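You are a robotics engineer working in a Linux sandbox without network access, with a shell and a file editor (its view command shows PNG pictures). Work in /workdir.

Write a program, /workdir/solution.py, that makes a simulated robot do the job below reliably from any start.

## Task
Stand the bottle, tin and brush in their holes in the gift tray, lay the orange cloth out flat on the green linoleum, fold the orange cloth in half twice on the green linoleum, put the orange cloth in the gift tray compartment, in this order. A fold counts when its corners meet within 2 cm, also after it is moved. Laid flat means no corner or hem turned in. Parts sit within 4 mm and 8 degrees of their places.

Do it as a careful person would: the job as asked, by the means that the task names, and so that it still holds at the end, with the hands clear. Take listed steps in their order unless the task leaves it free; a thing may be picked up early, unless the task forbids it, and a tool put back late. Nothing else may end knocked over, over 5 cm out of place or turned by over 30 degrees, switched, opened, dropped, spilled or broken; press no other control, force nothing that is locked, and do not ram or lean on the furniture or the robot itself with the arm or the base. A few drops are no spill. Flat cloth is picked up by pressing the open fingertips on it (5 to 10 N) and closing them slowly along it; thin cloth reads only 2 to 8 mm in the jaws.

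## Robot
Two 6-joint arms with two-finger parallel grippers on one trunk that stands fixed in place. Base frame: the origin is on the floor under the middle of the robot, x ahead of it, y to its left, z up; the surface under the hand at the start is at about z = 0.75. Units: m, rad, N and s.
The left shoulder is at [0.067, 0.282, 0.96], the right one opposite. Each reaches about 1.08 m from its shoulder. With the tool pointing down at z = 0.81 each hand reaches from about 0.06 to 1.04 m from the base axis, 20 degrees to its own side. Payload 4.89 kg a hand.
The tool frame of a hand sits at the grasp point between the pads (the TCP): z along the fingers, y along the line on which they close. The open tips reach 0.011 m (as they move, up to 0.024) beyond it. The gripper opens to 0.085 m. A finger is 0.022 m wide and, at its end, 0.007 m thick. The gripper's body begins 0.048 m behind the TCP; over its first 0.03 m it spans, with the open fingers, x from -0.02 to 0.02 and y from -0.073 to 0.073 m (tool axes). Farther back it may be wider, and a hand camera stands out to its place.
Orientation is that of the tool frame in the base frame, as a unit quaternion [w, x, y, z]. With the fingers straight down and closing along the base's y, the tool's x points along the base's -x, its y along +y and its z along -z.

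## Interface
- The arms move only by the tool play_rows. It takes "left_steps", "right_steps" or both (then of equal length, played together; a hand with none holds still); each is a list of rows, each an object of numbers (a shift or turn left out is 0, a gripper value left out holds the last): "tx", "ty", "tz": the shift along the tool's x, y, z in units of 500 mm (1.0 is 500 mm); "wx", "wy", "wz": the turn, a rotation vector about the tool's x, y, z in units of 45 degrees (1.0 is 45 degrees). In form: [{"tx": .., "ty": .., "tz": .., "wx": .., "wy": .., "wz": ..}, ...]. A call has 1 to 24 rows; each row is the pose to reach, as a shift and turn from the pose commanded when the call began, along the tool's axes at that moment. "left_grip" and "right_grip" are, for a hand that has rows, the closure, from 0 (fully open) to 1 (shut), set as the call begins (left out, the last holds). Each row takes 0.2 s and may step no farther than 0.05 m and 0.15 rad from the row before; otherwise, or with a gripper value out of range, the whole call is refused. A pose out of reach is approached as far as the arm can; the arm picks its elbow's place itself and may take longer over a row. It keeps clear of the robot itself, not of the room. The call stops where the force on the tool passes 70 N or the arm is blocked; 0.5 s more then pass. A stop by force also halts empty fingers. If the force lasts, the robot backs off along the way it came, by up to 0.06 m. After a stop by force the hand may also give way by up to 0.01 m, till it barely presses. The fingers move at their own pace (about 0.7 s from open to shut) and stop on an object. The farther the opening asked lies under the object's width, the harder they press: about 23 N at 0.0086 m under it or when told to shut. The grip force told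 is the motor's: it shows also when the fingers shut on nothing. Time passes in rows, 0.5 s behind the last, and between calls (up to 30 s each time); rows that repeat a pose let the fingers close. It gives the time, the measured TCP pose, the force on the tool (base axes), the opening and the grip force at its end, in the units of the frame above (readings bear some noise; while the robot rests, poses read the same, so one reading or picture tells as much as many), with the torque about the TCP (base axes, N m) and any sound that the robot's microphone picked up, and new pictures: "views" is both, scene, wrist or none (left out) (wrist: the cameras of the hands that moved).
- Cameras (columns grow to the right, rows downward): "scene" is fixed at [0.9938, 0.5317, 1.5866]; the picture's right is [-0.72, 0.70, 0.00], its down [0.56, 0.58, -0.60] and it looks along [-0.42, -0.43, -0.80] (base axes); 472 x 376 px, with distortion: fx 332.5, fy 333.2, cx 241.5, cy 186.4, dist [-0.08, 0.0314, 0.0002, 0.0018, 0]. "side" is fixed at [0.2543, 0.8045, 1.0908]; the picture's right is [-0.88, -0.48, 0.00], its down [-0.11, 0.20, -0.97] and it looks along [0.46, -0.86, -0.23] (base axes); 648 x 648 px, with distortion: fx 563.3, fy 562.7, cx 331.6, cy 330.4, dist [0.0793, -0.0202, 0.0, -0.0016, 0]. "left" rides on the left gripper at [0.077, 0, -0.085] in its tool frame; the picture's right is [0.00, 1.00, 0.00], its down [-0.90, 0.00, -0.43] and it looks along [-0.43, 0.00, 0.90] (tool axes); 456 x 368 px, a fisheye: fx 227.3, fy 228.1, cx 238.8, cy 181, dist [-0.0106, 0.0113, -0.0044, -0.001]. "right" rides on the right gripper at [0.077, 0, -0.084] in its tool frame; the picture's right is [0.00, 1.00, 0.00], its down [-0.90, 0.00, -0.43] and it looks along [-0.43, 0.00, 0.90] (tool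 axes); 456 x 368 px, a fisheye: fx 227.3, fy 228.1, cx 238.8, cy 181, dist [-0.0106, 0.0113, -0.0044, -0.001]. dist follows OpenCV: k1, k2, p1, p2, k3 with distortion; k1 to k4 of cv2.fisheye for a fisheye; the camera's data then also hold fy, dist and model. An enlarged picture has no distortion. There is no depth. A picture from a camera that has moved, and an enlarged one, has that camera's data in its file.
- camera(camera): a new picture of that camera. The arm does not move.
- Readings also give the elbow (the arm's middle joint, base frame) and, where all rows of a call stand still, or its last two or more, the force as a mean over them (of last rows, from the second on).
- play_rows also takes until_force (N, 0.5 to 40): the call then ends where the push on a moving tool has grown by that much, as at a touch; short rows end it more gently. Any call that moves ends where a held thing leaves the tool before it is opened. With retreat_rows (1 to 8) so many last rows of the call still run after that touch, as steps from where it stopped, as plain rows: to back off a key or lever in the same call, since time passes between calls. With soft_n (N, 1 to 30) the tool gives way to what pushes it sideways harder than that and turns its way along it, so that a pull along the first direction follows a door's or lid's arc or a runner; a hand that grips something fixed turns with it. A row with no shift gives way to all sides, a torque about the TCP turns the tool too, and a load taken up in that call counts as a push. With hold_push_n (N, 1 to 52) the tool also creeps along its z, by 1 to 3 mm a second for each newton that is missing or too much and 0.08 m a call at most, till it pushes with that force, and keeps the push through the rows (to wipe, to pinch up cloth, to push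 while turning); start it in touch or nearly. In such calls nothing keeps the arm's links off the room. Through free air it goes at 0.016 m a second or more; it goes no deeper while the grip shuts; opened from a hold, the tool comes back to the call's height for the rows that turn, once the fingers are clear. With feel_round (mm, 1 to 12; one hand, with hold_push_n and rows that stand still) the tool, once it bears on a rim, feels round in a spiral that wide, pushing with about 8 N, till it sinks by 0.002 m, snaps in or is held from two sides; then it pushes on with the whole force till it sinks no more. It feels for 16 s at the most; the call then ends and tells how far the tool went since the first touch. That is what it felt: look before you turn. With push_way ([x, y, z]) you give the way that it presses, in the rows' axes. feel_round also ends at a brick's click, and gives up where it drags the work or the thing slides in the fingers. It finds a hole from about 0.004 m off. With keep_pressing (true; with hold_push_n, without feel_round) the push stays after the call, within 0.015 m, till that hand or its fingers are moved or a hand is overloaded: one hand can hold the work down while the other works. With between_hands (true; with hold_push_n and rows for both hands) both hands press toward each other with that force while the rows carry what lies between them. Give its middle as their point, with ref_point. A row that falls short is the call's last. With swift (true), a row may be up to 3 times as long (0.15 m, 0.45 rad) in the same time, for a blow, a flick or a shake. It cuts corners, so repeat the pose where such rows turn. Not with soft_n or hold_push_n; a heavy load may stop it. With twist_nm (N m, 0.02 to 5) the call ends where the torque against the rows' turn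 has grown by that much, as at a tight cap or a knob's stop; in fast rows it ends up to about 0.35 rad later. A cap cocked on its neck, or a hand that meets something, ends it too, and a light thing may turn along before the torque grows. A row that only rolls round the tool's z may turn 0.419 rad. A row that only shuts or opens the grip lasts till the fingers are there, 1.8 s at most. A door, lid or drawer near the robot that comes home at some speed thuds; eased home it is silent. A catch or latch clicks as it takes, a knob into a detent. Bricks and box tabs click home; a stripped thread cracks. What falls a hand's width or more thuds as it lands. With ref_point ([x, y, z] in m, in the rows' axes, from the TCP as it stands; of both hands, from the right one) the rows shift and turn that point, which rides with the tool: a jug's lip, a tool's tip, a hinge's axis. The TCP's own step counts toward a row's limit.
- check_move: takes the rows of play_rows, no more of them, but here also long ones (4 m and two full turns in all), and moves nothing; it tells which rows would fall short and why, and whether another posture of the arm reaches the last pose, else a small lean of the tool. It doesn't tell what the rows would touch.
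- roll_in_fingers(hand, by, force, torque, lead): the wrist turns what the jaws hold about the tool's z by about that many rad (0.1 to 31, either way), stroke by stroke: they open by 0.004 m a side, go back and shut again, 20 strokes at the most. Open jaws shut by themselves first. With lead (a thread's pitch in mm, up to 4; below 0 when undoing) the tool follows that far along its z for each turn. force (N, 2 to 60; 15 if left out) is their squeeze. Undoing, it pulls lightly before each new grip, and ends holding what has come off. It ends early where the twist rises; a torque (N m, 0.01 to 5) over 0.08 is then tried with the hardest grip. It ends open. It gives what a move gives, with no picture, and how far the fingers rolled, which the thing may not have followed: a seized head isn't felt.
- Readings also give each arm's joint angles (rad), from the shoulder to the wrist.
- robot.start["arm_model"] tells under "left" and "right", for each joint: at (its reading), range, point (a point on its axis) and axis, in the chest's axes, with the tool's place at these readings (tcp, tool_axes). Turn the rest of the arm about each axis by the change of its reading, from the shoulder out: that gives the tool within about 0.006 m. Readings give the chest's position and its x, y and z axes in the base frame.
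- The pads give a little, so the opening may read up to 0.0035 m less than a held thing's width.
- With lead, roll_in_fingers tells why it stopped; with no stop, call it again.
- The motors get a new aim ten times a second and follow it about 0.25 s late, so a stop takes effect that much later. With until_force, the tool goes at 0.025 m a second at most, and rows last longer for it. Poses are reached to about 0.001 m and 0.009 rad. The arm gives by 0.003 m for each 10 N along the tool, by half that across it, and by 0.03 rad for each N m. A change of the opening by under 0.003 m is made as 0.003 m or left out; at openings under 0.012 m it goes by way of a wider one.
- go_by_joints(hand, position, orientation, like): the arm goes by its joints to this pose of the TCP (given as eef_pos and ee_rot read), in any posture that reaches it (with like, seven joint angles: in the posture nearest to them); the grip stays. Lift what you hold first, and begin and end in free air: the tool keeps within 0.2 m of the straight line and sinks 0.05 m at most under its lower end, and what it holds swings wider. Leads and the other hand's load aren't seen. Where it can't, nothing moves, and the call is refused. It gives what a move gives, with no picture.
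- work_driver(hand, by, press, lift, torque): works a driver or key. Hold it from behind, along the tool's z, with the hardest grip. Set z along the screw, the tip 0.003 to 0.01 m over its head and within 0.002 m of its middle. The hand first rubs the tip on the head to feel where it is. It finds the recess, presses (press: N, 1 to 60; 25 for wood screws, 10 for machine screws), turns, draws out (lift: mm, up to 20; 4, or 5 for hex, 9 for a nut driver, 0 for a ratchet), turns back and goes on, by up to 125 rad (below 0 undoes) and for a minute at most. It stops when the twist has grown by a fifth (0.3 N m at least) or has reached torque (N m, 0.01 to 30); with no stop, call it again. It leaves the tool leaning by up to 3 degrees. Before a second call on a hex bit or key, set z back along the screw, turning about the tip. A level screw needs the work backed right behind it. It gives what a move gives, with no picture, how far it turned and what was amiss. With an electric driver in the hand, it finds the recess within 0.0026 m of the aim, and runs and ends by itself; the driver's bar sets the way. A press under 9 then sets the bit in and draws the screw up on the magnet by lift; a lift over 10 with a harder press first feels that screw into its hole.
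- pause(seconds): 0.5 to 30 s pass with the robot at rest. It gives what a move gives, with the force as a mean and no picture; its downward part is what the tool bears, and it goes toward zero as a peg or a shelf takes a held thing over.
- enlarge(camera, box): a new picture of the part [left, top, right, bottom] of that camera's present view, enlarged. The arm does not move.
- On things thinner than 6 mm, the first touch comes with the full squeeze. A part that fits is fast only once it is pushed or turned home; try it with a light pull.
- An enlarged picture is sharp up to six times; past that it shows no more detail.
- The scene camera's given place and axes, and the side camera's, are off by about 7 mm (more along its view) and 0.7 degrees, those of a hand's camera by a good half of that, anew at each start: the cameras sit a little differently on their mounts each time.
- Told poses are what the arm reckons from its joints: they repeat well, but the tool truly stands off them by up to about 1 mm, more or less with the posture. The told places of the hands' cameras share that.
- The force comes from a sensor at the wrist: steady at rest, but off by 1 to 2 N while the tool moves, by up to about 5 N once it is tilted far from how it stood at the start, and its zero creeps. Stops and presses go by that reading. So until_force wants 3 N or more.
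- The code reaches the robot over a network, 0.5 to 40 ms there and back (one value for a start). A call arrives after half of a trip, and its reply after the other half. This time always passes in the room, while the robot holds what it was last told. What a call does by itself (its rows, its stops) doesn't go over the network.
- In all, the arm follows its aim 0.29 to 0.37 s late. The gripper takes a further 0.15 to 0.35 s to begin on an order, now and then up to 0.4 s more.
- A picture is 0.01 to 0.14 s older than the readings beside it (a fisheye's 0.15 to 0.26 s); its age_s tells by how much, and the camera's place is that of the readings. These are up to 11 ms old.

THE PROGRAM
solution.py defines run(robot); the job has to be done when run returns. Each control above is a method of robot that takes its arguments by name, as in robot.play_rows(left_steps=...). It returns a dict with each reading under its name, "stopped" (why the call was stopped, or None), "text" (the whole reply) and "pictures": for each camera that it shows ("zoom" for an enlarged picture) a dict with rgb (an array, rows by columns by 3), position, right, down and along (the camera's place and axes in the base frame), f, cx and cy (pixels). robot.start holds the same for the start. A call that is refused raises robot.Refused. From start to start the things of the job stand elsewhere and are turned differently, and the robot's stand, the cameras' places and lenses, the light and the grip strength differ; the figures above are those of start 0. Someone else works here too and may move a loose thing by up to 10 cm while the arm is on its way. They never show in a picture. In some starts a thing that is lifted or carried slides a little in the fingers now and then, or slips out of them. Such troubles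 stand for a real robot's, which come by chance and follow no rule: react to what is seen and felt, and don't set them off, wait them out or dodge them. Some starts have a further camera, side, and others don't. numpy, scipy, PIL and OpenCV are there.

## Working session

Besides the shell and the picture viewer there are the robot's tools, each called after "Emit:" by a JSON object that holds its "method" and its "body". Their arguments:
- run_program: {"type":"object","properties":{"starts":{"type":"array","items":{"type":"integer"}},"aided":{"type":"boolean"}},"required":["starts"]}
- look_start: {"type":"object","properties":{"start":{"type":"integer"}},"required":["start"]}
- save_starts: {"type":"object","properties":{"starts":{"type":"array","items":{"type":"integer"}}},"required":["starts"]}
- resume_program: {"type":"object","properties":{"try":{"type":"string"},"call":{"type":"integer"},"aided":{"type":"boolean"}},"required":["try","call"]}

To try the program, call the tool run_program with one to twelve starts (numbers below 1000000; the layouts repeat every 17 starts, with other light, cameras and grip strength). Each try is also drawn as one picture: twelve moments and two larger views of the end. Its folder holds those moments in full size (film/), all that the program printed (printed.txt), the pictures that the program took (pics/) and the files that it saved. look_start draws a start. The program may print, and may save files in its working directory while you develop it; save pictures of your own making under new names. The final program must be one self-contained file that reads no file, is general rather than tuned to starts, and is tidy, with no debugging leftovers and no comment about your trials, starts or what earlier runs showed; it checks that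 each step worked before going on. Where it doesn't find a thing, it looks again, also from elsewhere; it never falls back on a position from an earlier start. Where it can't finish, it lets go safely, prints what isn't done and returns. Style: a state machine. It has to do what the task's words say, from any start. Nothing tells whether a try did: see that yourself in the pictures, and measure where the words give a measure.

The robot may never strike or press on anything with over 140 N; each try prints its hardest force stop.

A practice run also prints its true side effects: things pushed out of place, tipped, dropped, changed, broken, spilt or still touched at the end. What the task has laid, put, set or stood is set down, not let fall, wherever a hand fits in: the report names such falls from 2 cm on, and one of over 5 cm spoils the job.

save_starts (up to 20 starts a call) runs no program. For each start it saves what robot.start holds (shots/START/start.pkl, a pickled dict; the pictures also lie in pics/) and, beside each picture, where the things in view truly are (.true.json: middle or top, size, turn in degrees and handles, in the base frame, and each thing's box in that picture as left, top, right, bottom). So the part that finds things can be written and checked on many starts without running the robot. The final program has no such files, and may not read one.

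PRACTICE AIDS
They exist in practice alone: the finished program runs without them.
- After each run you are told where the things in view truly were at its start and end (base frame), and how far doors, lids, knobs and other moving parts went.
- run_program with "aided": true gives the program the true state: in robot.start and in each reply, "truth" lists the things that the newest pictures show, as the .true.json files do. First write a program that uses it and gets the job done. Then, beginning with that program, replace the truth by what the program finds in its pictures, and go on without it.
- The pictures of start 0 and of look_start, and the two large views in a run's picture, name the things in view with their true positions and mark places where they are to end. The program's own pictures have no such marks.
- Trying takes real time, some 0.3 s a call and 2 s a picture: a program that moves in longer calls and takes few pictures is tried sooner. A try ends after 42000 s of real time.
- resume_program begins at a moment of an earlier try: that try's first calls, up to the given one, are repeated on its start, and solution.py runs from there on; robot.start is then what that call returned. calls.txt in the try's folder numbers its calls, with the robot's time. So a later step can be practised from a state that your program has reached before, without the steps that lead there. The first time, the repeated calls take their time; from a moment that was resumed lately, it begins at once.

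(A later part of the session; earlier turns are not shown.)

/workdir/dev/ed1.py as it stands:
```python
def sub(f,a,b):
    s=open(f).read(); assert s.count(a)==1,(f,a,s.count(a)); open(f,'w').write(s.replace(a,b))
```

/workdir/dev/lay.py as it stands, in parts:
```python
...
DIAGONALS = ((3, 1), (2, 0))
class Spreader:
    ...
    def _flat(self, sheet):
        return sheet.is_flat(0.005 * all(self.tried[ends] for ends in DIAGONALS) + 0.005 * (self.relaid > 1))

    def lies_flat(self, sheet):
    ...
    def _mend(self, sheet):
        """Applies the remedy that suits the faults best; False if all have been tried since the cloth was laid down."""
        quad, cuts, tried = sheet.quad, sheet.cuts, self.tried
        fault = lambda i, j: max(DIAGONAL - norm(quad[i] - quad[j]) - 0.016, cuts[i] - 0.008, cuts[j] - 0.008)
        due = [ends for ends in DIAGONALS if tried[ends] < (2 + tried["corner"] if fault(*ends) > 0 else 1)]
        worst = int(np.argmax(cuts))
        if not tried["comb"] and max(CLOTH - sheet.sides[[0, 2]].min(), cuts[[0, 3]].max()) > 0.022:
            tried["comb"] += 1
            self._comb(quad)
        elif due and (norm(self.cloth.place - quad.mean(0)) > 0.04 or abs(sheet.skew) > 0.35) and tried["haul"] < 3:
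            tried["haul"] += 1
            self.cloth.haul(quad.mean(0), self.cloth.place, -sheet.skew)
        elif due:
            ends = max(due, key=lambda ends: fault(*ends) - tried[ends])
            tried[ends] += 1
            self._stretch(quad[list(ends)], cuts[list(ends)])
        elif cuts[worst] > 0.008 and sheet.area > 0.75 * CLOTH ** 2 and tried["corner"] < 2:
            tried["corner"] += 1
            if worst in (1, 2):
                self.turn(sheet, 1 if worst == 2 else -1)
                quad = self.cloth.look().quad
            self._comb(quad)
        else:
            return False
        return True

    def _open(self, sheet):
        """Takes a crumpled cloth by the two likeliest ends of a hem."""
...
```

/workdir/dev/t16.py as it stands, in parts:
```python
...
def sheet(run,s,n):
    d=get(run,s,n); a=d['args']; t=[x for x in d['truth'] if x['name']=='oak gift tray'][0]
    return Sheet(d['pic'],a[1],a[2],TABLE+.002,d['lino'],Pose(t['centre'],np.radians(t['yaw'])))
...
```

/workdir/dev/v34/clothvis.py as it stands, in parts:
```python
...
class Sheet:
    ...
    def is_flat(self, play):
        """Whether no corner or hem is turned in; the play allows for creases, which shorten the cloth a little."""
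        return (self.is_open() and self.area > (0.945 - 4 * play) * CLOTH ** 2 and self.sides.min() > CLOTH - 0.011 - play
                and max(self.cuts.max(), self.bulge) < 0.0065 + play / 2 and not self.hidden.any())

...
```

View /workdir/dev/m.png

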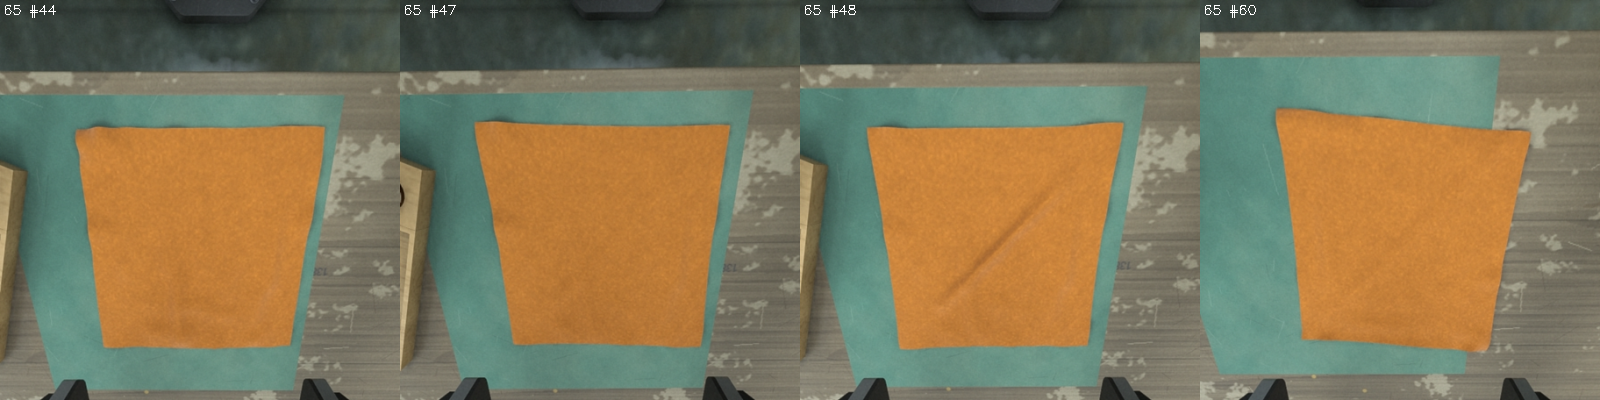

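```bash
cd /workdir/dev; export PYTHONPATH=$PYTHONPATH:/workdir/dev:/workdir; cat > e38.py <<'EOF'
from ed1 import sub
sub('lay.py','''        return sheet.is_flat(0.005 * all(self.tried[ends] for ends in DIAGONALS) + 0.005 * (self.relaid > 1))
''','''        """Whether the cloth is flat; what stretching does not draw out is put down to creases."""
        stretched = all(self.tried[ends] for ends in DIAGONALS)
        return sheet.is_flat(0.005 * stretched + 0.005 * self.tried["all"] + 0.002 * min(self.relaid, 2))
''')
sub('lay.py','''        else:
            return False
        return True
''','''        else:
            tried["all"] = 1
            return self._flat(sheet)
        return True
''')
sub('lay.py','''False if all have been tried since the cloth was laid down."""''','''False if none is left and the cloth is still not flat."""''')
EOF
python3 e38.py; cat calib.py things.py; for f in core calib things bench parts clothvis cloth lay fold job; do echo $f $(awk 'length>120' $f.py | wc -l) $(awk 'length>130' $f.py | wc -l); done
```

```text
# ---------------------------------------------------------------- hand cameras

AXES = ("right", "down", "along")


def remounted(pic, fix):
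    """The picture with its camera shifted by fix[:3] and turned by fix[3:], both in the axes of its tool."""
    turn = pic["tool"] @ spin(fix[3:]) @ pic["tool"].T
    return dict(pic, position=pic["position"] + pic["tool"] @ fix[:3], **{a: turn @ pic[a] for a in AXES})


def crest(before, top, after):
    """Where a parabola through three values has its top, counted from the middle one."""
    return 0.5 * (before - after) / (before - 2 * top + after - 1e-9)


def table_matches(one, other, centre, half):
    """Pairs of places at which two pictures show the same mark on the table."""
    plans = [Plan(pic, centre, half, TABLE) for pic in (one, other)]
    greys = [cv2.cvtColor(plan.rgb, cv2.COLOR_RGB2GRAY).astype(np.float32) for plan in plans]
    greys = [cv2.GaussianBlur(g, (0, 0), 0.8) - cv2.GaussianBlur(g, (0, 0), 5) for g in greys]
    size, roam = 12, 20
    usable = (tints(plans[0].rgb)[..., 0] < 0.4) & (plans[0].rgb.max(-1) > 60) & plans[0].seen & plans[1].seen
    usable = ndimage.minimum_filter(usable, 2 * size + 5)
    usable[:size + roam] = usable[-size - roam:] = usable[:, :size + roam] = usable[:, -size - roam:] = False
    marks = cv2.goodFeaturesToTrack(greys[0], 150, 0.005, 10, mask=usable.astype(np.uint8), blockSize=15)
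    pairs = []
    for col, row in ([] if marks is None else marks[:, 0].astype(int)):
        patch, field = [g[row - r:row + r + 1, col - r:col + r + 1] for g, r in zip(greys, (size, size + roam))]
        score = cv2.matchTemplate(field, patch, cv2.TM_CCOEFF_NORMED)
        i, j = np.unravel_index(np.argmax(score), score.shape)
        if score[i, j] > 0.8 and 0 < min(i, j) and max(i, j) < 2 * roam:
            shift = np.array([j + crest(*score[i, j - 1:j + 2]), i + crest(*score[i - 1:i + 2, j])]) - roam
            pairs.append([at(plans[0].place(np.array([col, row]) + d), TABLE) for d in (0, shift)])
    return np.array(pairs).reshape(-1, 2, 3)


def mount_error(pics, centre, half):
    """How a hand's camera is off its told place, from pictures of one piece of table at several turns."""
    links = [(a, b, table_matches(a, b, centre, half)) for i, a in enumerate(pics) for b in pics[:i]]
    spread = np.array([0.003] * 3 + [0.006] * 3)

    def landed(pic, points, fix):
        eye = pic["position"] + pic["tool"] @ fix[:3]
        rays = (points - pic["position"]) @ pic["tool"] @ spin(fix[3:]).T @ pic["tool"].T
        return (eye + rays * (TABLE - eye[2]) / rays[:, 2:])[:, :2]

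    def gaps(fix):
        return np.vstack([landed(a, pairs[:, 0], fix) - landed(b, pairs[:, 1], fix) for a, b, pairs in links])

    best = np.zeros(6)
    if len(gaps(best)) < 30:
        return best, 0
    for scale in np.repeat([0.01, 0.004, 0.002, 0.001], 4):
        weight = 1 / (1 + np.sum(gaps(best) ** 2, 1, keepdims=True) / scale ** 2)
        best = least_squares(lambda fix: np.r_[(gaps(fix) * weight).ravel() / 0.001, fix / spread],
                             best, x_scale=spread, max_nfev=3).x
    return best, int(np.sum(np.linalg.norm(gaps(best), axis=1) < 0.001))


# ---------------------------------------------------------------- things

LINO = 0.19
CLOTH = 0.28
TRAY_TOP = TABLE + 0.03
TRAY_HALF = (0.1027, 0.1358)
COMPARTMENT = ((0.0, 0.0332), (0.0962, 0.096))
HOLES = {"bottle": ((-0.0695, -0.1004), 0.0179), "tin": ((-0.0077, -0.1), 0.0257),
         "brush": ((0.0648, -0.1), (0.0273, 0.013))}

# Redness, yellowness and brightness over those of the linoleum, and how far each may stray.
COLOURS = {
    "lino": ((0.0, 0.0, -0.05), (0.11, 0.09, 0.5)),
    "oak": ((0.47, 0.19, 0.33), (0.09, 0.09, 0.3)),
    "black": ((0.33, -0.09, -0.6), (0.1, 0.085, 0.42)),
    "glass": ((0.80, 0.52, -0.55), (0.18, 0.28, 0.45)),
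    "flank": ((0.80, 0.45, -0.2), (0.16, 0.3, 0.5)),
    "metal": ((0.29, -0.13, 0.15), (0.08, 0.07, 0.5)),
    "lid": ((0.42, 0.58, 0.42), (0.17, 0.28, 0.42)),
    "glare": ((0.26, 0.23, 0.36), (0.08, 0.22, 0.2)),
    "handle": ((0.675, 0.19, 0.33), (0.11, 0.14, 0.38)),
    "seat": ((0.42, 0.09, 0.44), (0.08, 0.07, 0.24)),
    "walnut": ((0.67, 0.2, 0.08), (0.12, 0.15, 0.5)),
    "scrap": ((1.1, -0.03, 0.0), (0.35, 0.14, 0.5)),
}


def outside(points, size, middle=(0, 0)):
    """How far points lie outside a circle (size: its radius) or a rectangle (size: half of its sides)."""
    d = np.asarray(points) - middle
    if np.isscalar(size):
        return np.linalg.norm(d, axis=-1) - size
    d = np.abs(d) - size
    return np.linalg.norm(np.maximum(d, 0), axis=-1) + np.minimum(d.max(-1), 0)


def rim(size, middle=(0, 0), spacing=0.002):
    """Points on such a circle or rectangle, and the ways that lead out of it there."""
    if np.isscalar(size):
        normals = way(np.linspace(0, 2 * np.pi, int(2 * np.pi * size / spacing), endpoint=False)).T
        return middle + size * normals, normals
    points, normals = [], []
    for n in np.array([[1, 0], [0, 1], [-1, 0], [0, -1]]):
        length = abs(across(n) @ size)
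        for t in np.linspace(-0.85, 0.85, int(1.7 * length / spacing)):
            points.append(middle + n * size + across(n) * length * t)
            normals.append(n)
    return np.array(points), np.array(normals, float)


class Pose:
    """Where a thing stands, how it is turned, the level of its foot and, if it has fallen over, how it lies."""

    def __init__(self, xy, yaw=0.0, base=TABLE, fall=None):
        self.xy, self.yaw, self.base, self.fall = np.array(xy[:2], float), float(yaw), base, fall
        self.fit = 0.0
        self.axes = np.array([way(yaw), across(way(yaw))])

    def world(self, points):
        return self.xy + np.asarray(points) @ self.axes

    def local(self, points):
        return (np.asarray(points)[..., :2] - self.xy) @ self.axes.T


# What a thing shows from above: (height, colour, size, middle, band of distances from its rim, weight).
LOOKS = {
    "lino": [(0, "lino", (LINO, LINO), (0, 0), (-0.03, 0), 1), (0, "lino", (LINO, LINO), (0, 0), (0, 0.02), -1)],
    "tray": [(0.03, "oak", TRAY_HALF, (0, 0), (-1, 0), 1), (0.03, "oak", TRAY_HALF, (0, 0), (0.003, 0.03), -0.7)],
    "bottle": [(0.089, "black", 0.0105, (0, 0), (-1, -0.002), 0.65), (0.089, "black", 0.0105, (0, 0), (0.003, 0.008), -0.5),
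               (0.06, "glass", 0.0175, (0, 0), (-0.006, 0), 0.6)],
    "tin": [(0.03, "lid", 0.02, (0, 0), (-1, -0.001), 1), (0.03, "lid", 0.02, (0, 0), (0.002, 0.012), -0.8)],
    "brush": [(0.038, "handle", (0.03, 0.014), (0, 0), (-1, -0.001), 1),
              (0.038, "handle", (0.03, 0.014), (0, 0), (0.003, 0.012), -0.9)],
    "lying bottle": [(0.026, "flank", (0.012, 0.015), (-0.027, 0), (-1, 0), 0.5),
                     (0.026, "flank", (0.012, 0.015), (-0.027, 0), (0.004, 0.01), -0.5),
                     (0.026, "flank", (0.005, 0.01), (0.021, 0), (-1, 0), 0.25),
                     (0.022, "black", (0.007, 0.009), (0.041, 0), (-1, 0), 0.35)],
    "lying tin": [(0.04, "lid", (0.005, 0.022), (0, 0), (-1, 0), 0.6), (0.04, "lid", (0.006, 0.022), (0, 0), (0.002, 0.01), -0.6),
                  (0.04, "metal", (0.005, 0.02), (-0.012, 0), (-1, 0), 0.35), (0.04, "metal", (0.002, 0.02), (0.009, 0), (-1, 0), 0.15),
                  (0.04, "metal", (0.002, 0.02), (0.016, 0), (-1, 0), -0.15)],
    "lying brush": [(0.028, "handle", (0.0085, 0.029), (0, 0), (-1, 0), 0.55),
                    (0.028, "handle", (0.0095, 0.03), (0, 0), (0.002, 0.008), -0.6),
                    (0.026, "black", (0.0095, 0.0255), (-0.02, 0), (-1, 0), 0.55)],
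    "upturned tin": [(0.03, "metal", 0.023, (0, 0), (-1, 0), 1), (0.03, "metal", 0.024, (0, 0), (0.003, 0.012), -0.8)],
    "upturned brush": [(0.04, "black", (0.011, 0.026), (0, 0), (-1, 0), 0.9),
                       (0.04, "black", (0.012, 0.027), (0, 0), (0.008, 0.016), -0.9),
                       (0.04, "handle", (0.012, 0.027), (0, 0), (0.004, 0.014), -0.6)],
    "scrap": [(0.025, "scrap", (0.0425, 0.0825), (0, 0), (-1, 0), 1),
              (0.025, "scrap", (0.0425, 0.0825), (0, 0), (0.003, 0.02), -0.7)],
    "chair": [(0.091, "seat", (0.078, 0.05), (0, -0.02), (-1, 0), 0.6),
              (0.091, "seat", (0.078, 0.07), (0, 0), (0.005, 0.02), -0.3),
              (0.222, "walnut", (0.078, 0.01), (0, 0.05), (-1, 0), 0.6),
              (0.222, "walnut", (0.078, 0.01), (0, 0.05), (0.015, 0.03), -0.3)],
}
FALLS = {"bottle": ["lying bottle"], "tin": ["lying tin", "upturned tin"], "brush": ["lying brush", "upturned brush"]}
TURNS = {"lino": [0], "bottle": [0], "tin": [0], "tray": range(0, 180, 4), "brush": range(0, 180, 10),
         "scrap": range(0, 180, 10), "chair": range(0, 360, 10), "upturned tin": [0], "upturned brush": range(0, 180, 10),
         **dict.fromkeys(("lying bottle", "lying tin", "lying brush"), range(0, 360, 10))}


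def likeness(pic, colour):
    middle, stray = COLOURS[colour]
    d = (tints(pic["rgb"], 0.6) - pic["lino"] - middle) / stray
    alike = (1 / (1 + np.sum(d ** 4, -1))).astype(np.float32)
    return np.maximum(alike, likeness(pic, "glare") * (pic["rgb"][..., 1] > 215)) if colour in ("lid", "seat") else alike


def locate(name, pics, centre, half, base=TABLE, cell=0.002):
    """The pose within half of centre at which the pictures best show this thing, and how well (up to about 1)."""
    reach = int(max(norm(size) + norm(middle) + band[1] for _, _, size, middle, band, _ in LOOKS[name]) / cell) + 1
    span = np.asarray(half) + reach * cell
    maps = {}
    for height, colour in {look[:2] for look in LOOKS[name]}:
        plans = [Plan(pic, centre, span, base + height, cell) for pic in pics]
        total = sum(plan.redraw(likeness(pic, colour)) * plan.seen for plan, pic in zip(plans, pics))
        maps[height, colour] = ((total + 0.025) / (sum(plan.seen for plan in plans) + 0.1)).astype(np.float32)
    grid = np.moveaxis(np.mgrid[-reach:reach + 1, -reach:reach + 1], 0, -1) * cell
    best = (-1.0, None)
    for yaw in np.radians(TURNS[name]):
        points, score = Pose((0, 0), yaw).local(grid), 0
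        for height, colour, size, middle, band, weight in LOOKS[name]:
            d = outside(points, size, middle)
            kernel = ((band[0] <= d) & (d <= band[1])).astype(np.float32)
            score = score + weight * cv2.matchTemplate(maps[height, colour], kernel / kernel.sum(), cv2.TM_CCORR)
        row, col = np.unravel_index(np.argmax(score), score.shape)
        if score[row, col] > best[0]:
            best = (float(score[row, col]), Pose(plans[0].place([col + reach, row + reach]), yaw, base))
    return best[1], best[0]


def tray_edges():
    rims = [rim(size, middle, 0.004) for middle, size in (*HOLES.values(), COMPARTMENT)]
    points, normals = rim(TRAY_HALF, spacing=0.004)
    return np.vstack([p for p, _ in rims] + [points]), np.vstack([-n for _, n in rims] + [normals])


# Edges on a thing's top: height, points, the ways in which the picture falls off there, and the tints that fall.
EDGES = {
    "lino": (0, *rim((LINO, LINO), spacing=0.006), (-1, 0, 0)),
    "tray": (0.03, *tray_edges(), (0, 0, 1)),
    "bottle": (0.089, *rim(0.0105, spacing=0.001), (-1, -0.7, 0)),
    "tin": (0.03, *rim(0.02), (0, 1, 0)),
    "brush": (0.035, *rim((0.03, 0.014), spacing=0.0015), (1.5, 0.5, 0)),
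}


def fit_edges(name, pic, pose, searches=(0.006, 0.003, 0.0015)):
    """Draws a pose onto the thing's edges in a picture; also gives the share of the edges in view that agree."""
    height, points, normals, mix = EDGES[name]
    image = tints(pic["rgb"], 0.7) @ np.array(mix, np.float32)
    free, eye = pic["free"].astype(np.float32), pic["position"]
    level, turns, rises = pose.base + height, len(TURNS[name]) > 1, name == "tray"
    walled = rises & (outside(points, TRAY_HALF) > -0.001)  # Seen from outside, a wall's foot may pass for its top.
    for search in np.repeat(searches, 2):
        steps = np.arange(-search - 0.001, search + 0.0011, 0.00025)
        out, edge = normals @ pose.axes, pose.world(points)
        xy = edge[:, None] + out[:, None] * steps[:, None]
        uv = project(pic, np.dstack([xy, np.full(xy.shape[:2], level)])).astype(np.float32)
        profile, seen = [cv2.remap(im, uv[..., 0], uv[..., 1], cv2.INTER_LINEAR) for im in (image, free)]
        fall = (profile[:, :-8] - profile[:, 8:] + profile[:, 2:-6] - profile[:, 6:-2]) / 1.5
        seen = (seen.min(1) > 0.99) & ~(walled & (np.sum((eye[:2] - edge) * out, 1) > 0.01))
        gap, strong = steps[np.argmax(fall, 1) + 4], seen & (fall.max(1) > 0.05)
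        if strong.sum() < 15:
            return pose, 0.0
        arm = edge - pose.xy
        slope = np.c_[out, turns * (arm[:, 0] * out[:, 1] - arm[:, 1] * out[:, 0]),
                      (rises and search < 0.01) * np.sum((edge - eye[:2]) * out, 1) / (eye[2] - level)]
        move = np.zeros(4)
        for scale in (search, search / 2, search / 4, search / 4):
            weight = strong / (1 + ((gap - slope @ move) / scale) ** 2)
            move = np.linalg.lstsq(np.vstack([slope * weight[:, None], np.diag([0.1, 0.1, 0.001, 0.3])]),
                                   np.r_[gap * weight, 0, 0, 0, 0.3 * (pose.base + height - level)], rcond=None)[0]
        pose, level = Pose(pose.xy + move[:2], pose.yaw + move[2], pose.base), level + move[3]
    agree, lengthwise = strong & (np.abs(gap - slope @ move) < 0.0012), np.abs(normals[:, 0]) > 0.7
    return pose, min(float(agree[kind].sum() / max(seen[kind].sum(), min(20, 0.5 * kind.sum()))) for kind in (lengthwise, ~lengthwise))


def look_alikes(tray):
    """The poses of the tray that share this one's outline or its square compartment."""
    poses = [tray, Pose(tray.xy, tray.yaw + np.pi)]
    return poses + [Pose(Pose(pose.world(COMPARTMENT[0]), pose.yaw + turn).world(np.negative(COMPARTMENT[0])), pose.yaw + turn)
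                    for pose in poses for turn in (np.pi / 2, np.pi, -np.pi / 2)]


def lino_tint(pic, centre, half):
    """The tints of the largest evenly green patch on the table."""
    plan = Plan(pic, centre, half, TABLE, 0.004)
    tint = plan.redraw(tints(pic["rgb"]))
    green = np.clip(0.1 - tint[..., 0], 0, 0.4) * (tint[..., 1] > -0.05) * plan.seen
    row, col = np.unravel_index(np.argmax(cv2.blur(green.astype(np.float32), (25, 25))), green.shape)
    patch = tint[max(row - 12, 0):row + 13, max(col - 12, 0):col + 13].reshape(-1, 3)
    return np.median(patch, 0)


# The room that a thing takes up: (size, middle, height).
SOLIDS = {
    "bottle": [(0.0175, (0, 0), 0.072), (0.011, (0, 0), 0.089)],
    "tin": [(0.025, (0, 0), 0.03)],
    "brush": [((0.03, 0.014), (0, 0), 0.04)],
    "lying bottle": [((0.036, 0.0175), (-0.004, 0), 0.035), ((0.0085, 0.011), (0.0405, 0), 0.029)],
    "lying tin": [((0.015, 0.025), (-0.003, 0), 0.05)],
    "lying brush": [((0.02, 0.03), (-0.0115, 0), 0.028)],
    "upturned tin": [(0.025, (0, 0), 0.03)],
    "upturned brush": [((0.014, 0.03), (0, 0), 0.04)],
    "tray": [(TRAY_HALF, (0, 0), 0.03)],
    "stack": [((CLOTH / 4, CLOTH / 4), (0, 0), 0.015)],
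    "scrap": [((0.0475, 0.0875), (0, 0), 0.03)],
    "chair": [((0.08, 0.072), (0, 0), 0.095), ((0.08, 0.014), (0, 0.05), 0.255)],
}


def clearance(balls, things):
    """The least gap between balls (x, y, z, radius) and things (name -> pose)."""
    least = 1.0
    for name, pose in things.items():
        for size, middle, height in SOLIDS[pose.fall or name]:
            beside, over = outside(pose.local(balls), size, middle), balls[:, 2] - pose.base - height
            gap = np.where((beside > 0) & (over > 0), np.hypot(beside, over), np.maximum(beside, over))
            least = min(least, float(np.min(gap - balls[:, 3])))
    return least


def skin(name, pose):
    """A thing's foot and top as balls."""
    return np.vstack([np.c_[pose.world(points), np.full(len(points), pose.base + z), np.zeros(len(points))]
                      for size, middle, height in SOLIDS[pose.fall or name] for z in (0, height)
                      for points in [rim(size, middle, 0.008)[0]]])


def hidden(pic, skins):
    """The picture without the pixels that things with these skins cover above the tray."""
    free = pic["free"].astype(np.uint8)
    for balls in skins:
        pixels = project(pic, np.c_[balls[:, :2], np.maximum(balls[:, 2], TRAY_TOP)])
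        cv2.fillConvexPoly(free, cv2.convexHull(np.clip(pixels, -2e4, 2e4).astype(np.int32)), 0)
    return dict(pic, free=free > 0)


class Eyes:
    """Takes pictures, with the hands' cameras put right and the colours measured against the linoleum."""

    def __init__(self, arms):
        self.arms, self.tint = arms, {}
        self.fix = {h: np.zeros(6) for h in HANDS}
        self.mount = {}
        for hand in HANDS:
            pic, rot = arms.robot.start["pictures"][hand], arms.rot(hand)
            self.mount[hand] = dict(pic, position=rot.T @ (pic["position"] - arms.pos(hand)),
                                    **{a: rot.T @ pic[a] for a in AXES})

    def dressed(self, pic, camera):
        pic = dict(pic, lino=self.tint.get(camera), free=np.ones(pic["rgb"].shape[:2], bool))
        if camera in HANDS:
            pic = remounted(dict(pic, tool=self.arms.rot(camera)), self.fix[camera])
            pic["free"] = free_view(pic, self.arms.pos(camera), pic["tool"], self.arms.opening(camera))
        return pic

    def _take(self, name, **args):
        if self.arms.moved:
            time.sleep(0.3)
        return self.arms.call(name, **args)["pictures"]

    def wide(self, camera):
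        return self.dressed(self._take("camera", camera=camera)[camera], camera)

    def close(self, hand, centre, half, z=TABLE):
        """An enlarged picture of a level patch."""
        half = np.broadcast_to(half, 2)
        patch = np.array([at(centre[:2] + half * (i, j), z) for i in (-1, 0, 1) for j in (-1, 0, 1)])
        pixels = project(self.mount[hand], (patch - self.arms.pos(hand)) @ self.arms.rot(hand))
        height, width = self.mount[hand]["rgb"].shape[:2]
        low = np.clip(pixels.min(0), (0.08 * width, 0), (0.7 * width, 0.6 * height))
        high = np.clip(pixels.max(0), low + 60, (0.94 * width, 0.82 * height))
        return self.dressed(self._take("enlarge", camera=hand, box=[int(v) for v in (*low, *high)])["zoom"], hand)
core 4 0
calib 0 0
things 7 2
bench 6 1
parts 6 1
clothvis 5 0
cloth 7 2
lay 11 3
fold 7 1
job 3 0
```

```bash
cd /workdir/dev; for f in core things bench parts clothvis cloth lay fold job; do awk -v f=$f 'length>120 {print f":"NR":"length": "$0}' $f.py; done
```

```text
core:68:124:     """Fingers one over the other, pointing along a level direction and dipped; the camera to the left (1) or right (-1)."""
core:167:122:         bend = np.arccos(min(1, (link["fore"] ** 2 + span @ span - link["upper"] ** 2) / (2 * link["fore"] * norm(span))))
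core:214:122:         """Goes through the stops: dicts of hand -> (position, orientation or None), with a step of their own if given."""
core:225:126:                 rows = max(norm(p - now[h][0]) / stop.get("step", step), norm(turn) / (0.3 if options.get("swift") else 0.14))
things:72:124:     "bottle": [(0.089, "black", 0.0105, (0, 0), (-1, -0.002), 0.65), (0.089, "black", 0.0105, (0, 0), (0.003, 0.008), -0.5),
things:81:130:     "lying tin": [(0.04, "lid", (0.005, 0.022), (0, 0), (-1, 0), 0.6), (0.04, "lid", (0.006, 0.022), (0, 0), (0.002, 0.01), -0.6),
things:82:136:                   (0.04, "metal", (0.005, 0.02), (-0.012, 0), (-1, 0), 0.35), (0.04, "metal", (0.002, 0.02), (0.009, 0), (-1, 0), 0.15),
things:100:122:          "scrap": range(0, 180, 10), "chair": range(0, 360, 10), "upturned tin": [0], "upturned brush": range(0, 180, 10),
things:108:121:     return np.maximum(alike, likeness(pic, "glare") * (pic["rgb"][..., 1] > 215)) if colour in ("lid", "seat") else alike
things:178:135:     return pose, min(float(agree[kind].sum() / max(seen[kind].sum(), min(20, 0.5 * kind.sum()))) for kind in (lengthwise, ~lengthwise))
things:184:127:     return poses + [Pose(Pose(pose.world(COMPARTMENT[0]), pose.yaw + turn).world(np.negative(COMPARTMENT[0])), pose.yaw + turn)
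bench:36:121:         options = [(0.1 * short + 0.1 * rise + 0.003 * abs(turn), short, rise, turn) for short in np.arange(0, 0.5, 0.02)
bench:75:121:                 if all(gap(p, r) >= min(0.018, *(least + 0.2 * norm(p - end) for end, least in ends)) for p, r in poses):
bench:135:127:         self.lino = np.median([fit_edges("lino", pic, Pose(self.lino), (0.04, 0.015, 0.004))[0].xy for pic in wide["left"]], 0)
bench:152:123:             field = (centre + off_table, np.maximum(half - off_table, 0.01), base, 0.001 if np.max(half) < 0.05 else 0.002)
bench:164:132:         places = [self.on_lino(x, y) for x, y in ((-0.08, -0.3), (0.1, -0.2), (-0.08, -0.1), (0.08, -0.45), (-0.1, -0.5), (0, 0.1))]
bench:171:124:             if len(pics) >= views and self.spot(name, pics[-views:], np.mean(places[len(pics) - views:len(pics)], 0), 0.25):
parts:56:126:         self.bench.travel(FULL_OPENING, right=self.bench.overhead("right", xy, z + 0.18, yaw), left=self.bench.parked("left"))
parts:92:123:             self._look_down(guess.xy, guess.base + top, None if guess.fall or guess.base != TABLE else self._plan(name)[1])
parts:177:124:                 options.append((room - 0.01 * abs(abs(pitch) - 0.8) - 0.001 * abs(yaw) - (abs(yaw) > 2.3), pitch, yaw, pos))
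parts:278:127:                 if 0.05 * length > best[0] or clearance(balls, things) < need or balls[:, 0].min() < self.bench.lino[0] - LINO:
parts:280:127:                 best = min(best, (fault(Pose(tray.xy + shift, tray.yaw)) + 0.05 * length, shift), key=lambda option: option[0])
parts:295:131:                                self.bench.room("right", pos + at(shift, 0), rot, opening, self.bench.others("tray", *self.filled)))
clothvis:36:127:         (a, u), (b, v) = [fit_line(sheet.stretch(index, sense * 3, sense * min(run, 34))) for sense, run in zip((1, -1), runs)]
clothvis:77:123:         self.bulge = np.abs(np.min([(self.line - xy) @ across(unit(side)) for xy, side in zip(self.quad, sides)], 0)).max()
clothvis:117:122:         return (self.is_open() and self.area > (0.945 - 4 * play) * CLOTH ** 2 and self.sides.min() > CLOTH - 0.011 - play
clothvis:124:121:         return fits(sides[:2], width) and fits(sides[2:], length) and self.area > 0.86 * (length - play) * (width - play)
clothvis:157:123:                 if CLOTH - 0.05 < norm(span) < CLOTH + 0.015 and span[1] > 0.6 * norm(span) and facing > 0.9 and doubt < 4:
cloth:80:121:         arms.go(*[{hand: (at(xy, arms.pos(hand)[2]), tool(yaw))} for xy, yaw in legs], step=0.014, rest=1, hold_push_n=6)
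cloth:85:127:         """Slides the open cloth with both hands, near the hem that leads, and turns it; pushed by one hand it would buckle."""
cloth:91:122:             stops = [stop(xy, TABLE + 0.07, yaw, lead) for xy, yaw in ((start, first), (via, first), (end, first + turn))]
cloth:105:130:         self.arms.go(*[stop(via + (end - via) * t, z, first + turn * t, lead) for t in shares], step=0.014, rest=1, hold_push_n=5)
cloth:117:140:         start = max(sheet.plan.xy[::10, ::10][depth > min(15, 0.7 * depth.max())], key=lambda xy: room(xy) - 0.03 * norm(xy - sheet.middle))
cloth:147:129:                 options.append((room - 0.01 * abs(pitch) - 0.0002 * abs(yaw - liked) - (abs(yaw) > 2.3), len(options), pos, rot))
cloth:202:141:             path = [at(self.place - trail * 0.2 * length, max(tips[2], TABLE + 0.07)), at(self.place + trail * 0.45 * length, TABLE + 0.025)]
lay:45:124:             self._lay_by_hem(*[sheet.quad[k] + unit(sheet.quad[3 - k] - sheet.quad[k]) * 1.4 * max(0, sheet.cuts[k] - 0.008)
lay:93:122:         doubt = lambda hold: 0.5 * hold.flaw - 20 * hold.xy[0] + 1.5 * sum(norm(hold.xy - xy) < 0.03 for xy in self.spent)
lay:126:130:         self.cloth.carry(dict(left=(self.arms.tips("left") + UP * 0.006, leaned(self.arms.rot("left"), right.xy - left.xy, 0.7))))
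lay:149:137:         while min(arms.spare_reach(h, *by_tips(*leg)) for width in (span, CLOTH) for h, leg in abreast(far, top, width).items()) < 0.006:
lay:152:130:         cloth.carry({h: (arms.tips(h) + (hang[h][0] - arms.tips(h)) * (0.1, 0.1, 0.3), arms.rot(h)) for h in HANDS}, hang, rest=2)
lay:156:126:         cloth.carry(*[abreast(far + (near - far) * t - 0.025 * np.sin(np.pi * t), TABLE + length + (0.015 - length) * t, span)
lay:179:123:         """Draws the cloth out between two opposite corners, one under each hand; one that is turned in is stroked open."""
lay:183:135:             spare = lambda rot: self.arms.spare_reach(hand, *by_tips(at(xy - SIDE[hand] * inward * (pull - 0.012), TABLE + 0.06), rot))
lay:184:122:             rots[hand] = max((tool(wrap(heading(inward) - np.pi / 2, np.pi), pitch) for pitch in (0, 0.1, 0.2, 0.3, 0.4)),
lay:188:127:             return dict({h: by_tips(at(corners[h] + SIDE[h] * inward * depth, TABLE + z + 0.011 * abs(rots[h][2, 0])), rots[h])
lay:197:134:         self.arms.go({h: (self.arms.pos(h) - at(SIDE[h] * inward * pull, 0), None) for h in HANDS}, step=0.004, rest=1, hold_push_n=5)
fold:22:125:     arc = ((0, 0, 0), (0.1, 0.25, 0.1), (0.25, 0.58, 0.25), (0.5, 0.82, 0.5), (0.75, 0.62, 0.75), (0.9, 0.3, 0.9), (1, 0, 1))
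fold:23:128:     return [(at(start + (end - start) * t, TABLE + 0.016 + 0.004 * t + rise * norm(end - start) / 2), turns(turned).as_matrix())
fold:46:124:         return np.vstack([np.c_[points, np.tile((TABLE + 0.12, 0.1), (len(points), 1))], balls[balls[:, 2] < TABLE + 0.15]])
fold:62:128:             if np.abs(edge - quad[[0, 3], 0] - OVERHANG).max() < 0.004 and abs(quad[:, 1].mean() - self.cloth.place[1]) < 0.015:
fold:65:132:             goal = np.array([edge + np.mean(list(lengths.values())) / 2 - OVERHANG + 0.04 * (abs(turn) > 0.3), self.cloth.place[1]])
fold:80:122:             step[hand] = (tips[hand] - rot[:, 2] * tip_reach(opening) + rot[:, 1] * np.sign(rot[2, 1]) * opening / 2, rot)
fold:178:123:                 (length + 0.02, length + 0.04), (length - 0.02, length - 0.005), (length * 0.4, length * 0.5), (0, 0.016))]
job:70:121:         """The newest view of the cloth, if nothing has touched it since; else a new one, with all of it on the table."""
job:112:125:         fault = lambda pose: max(0, -clearance(needed, tray.solids(pose))) + 0.3 * tray.lack_of_reach(pose, [COMPARTMENT[0]])
job:133:127:         if self.spreader.quarters_due:  # On the far side, the corners that the fingers have bent up will point into the folds.
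```

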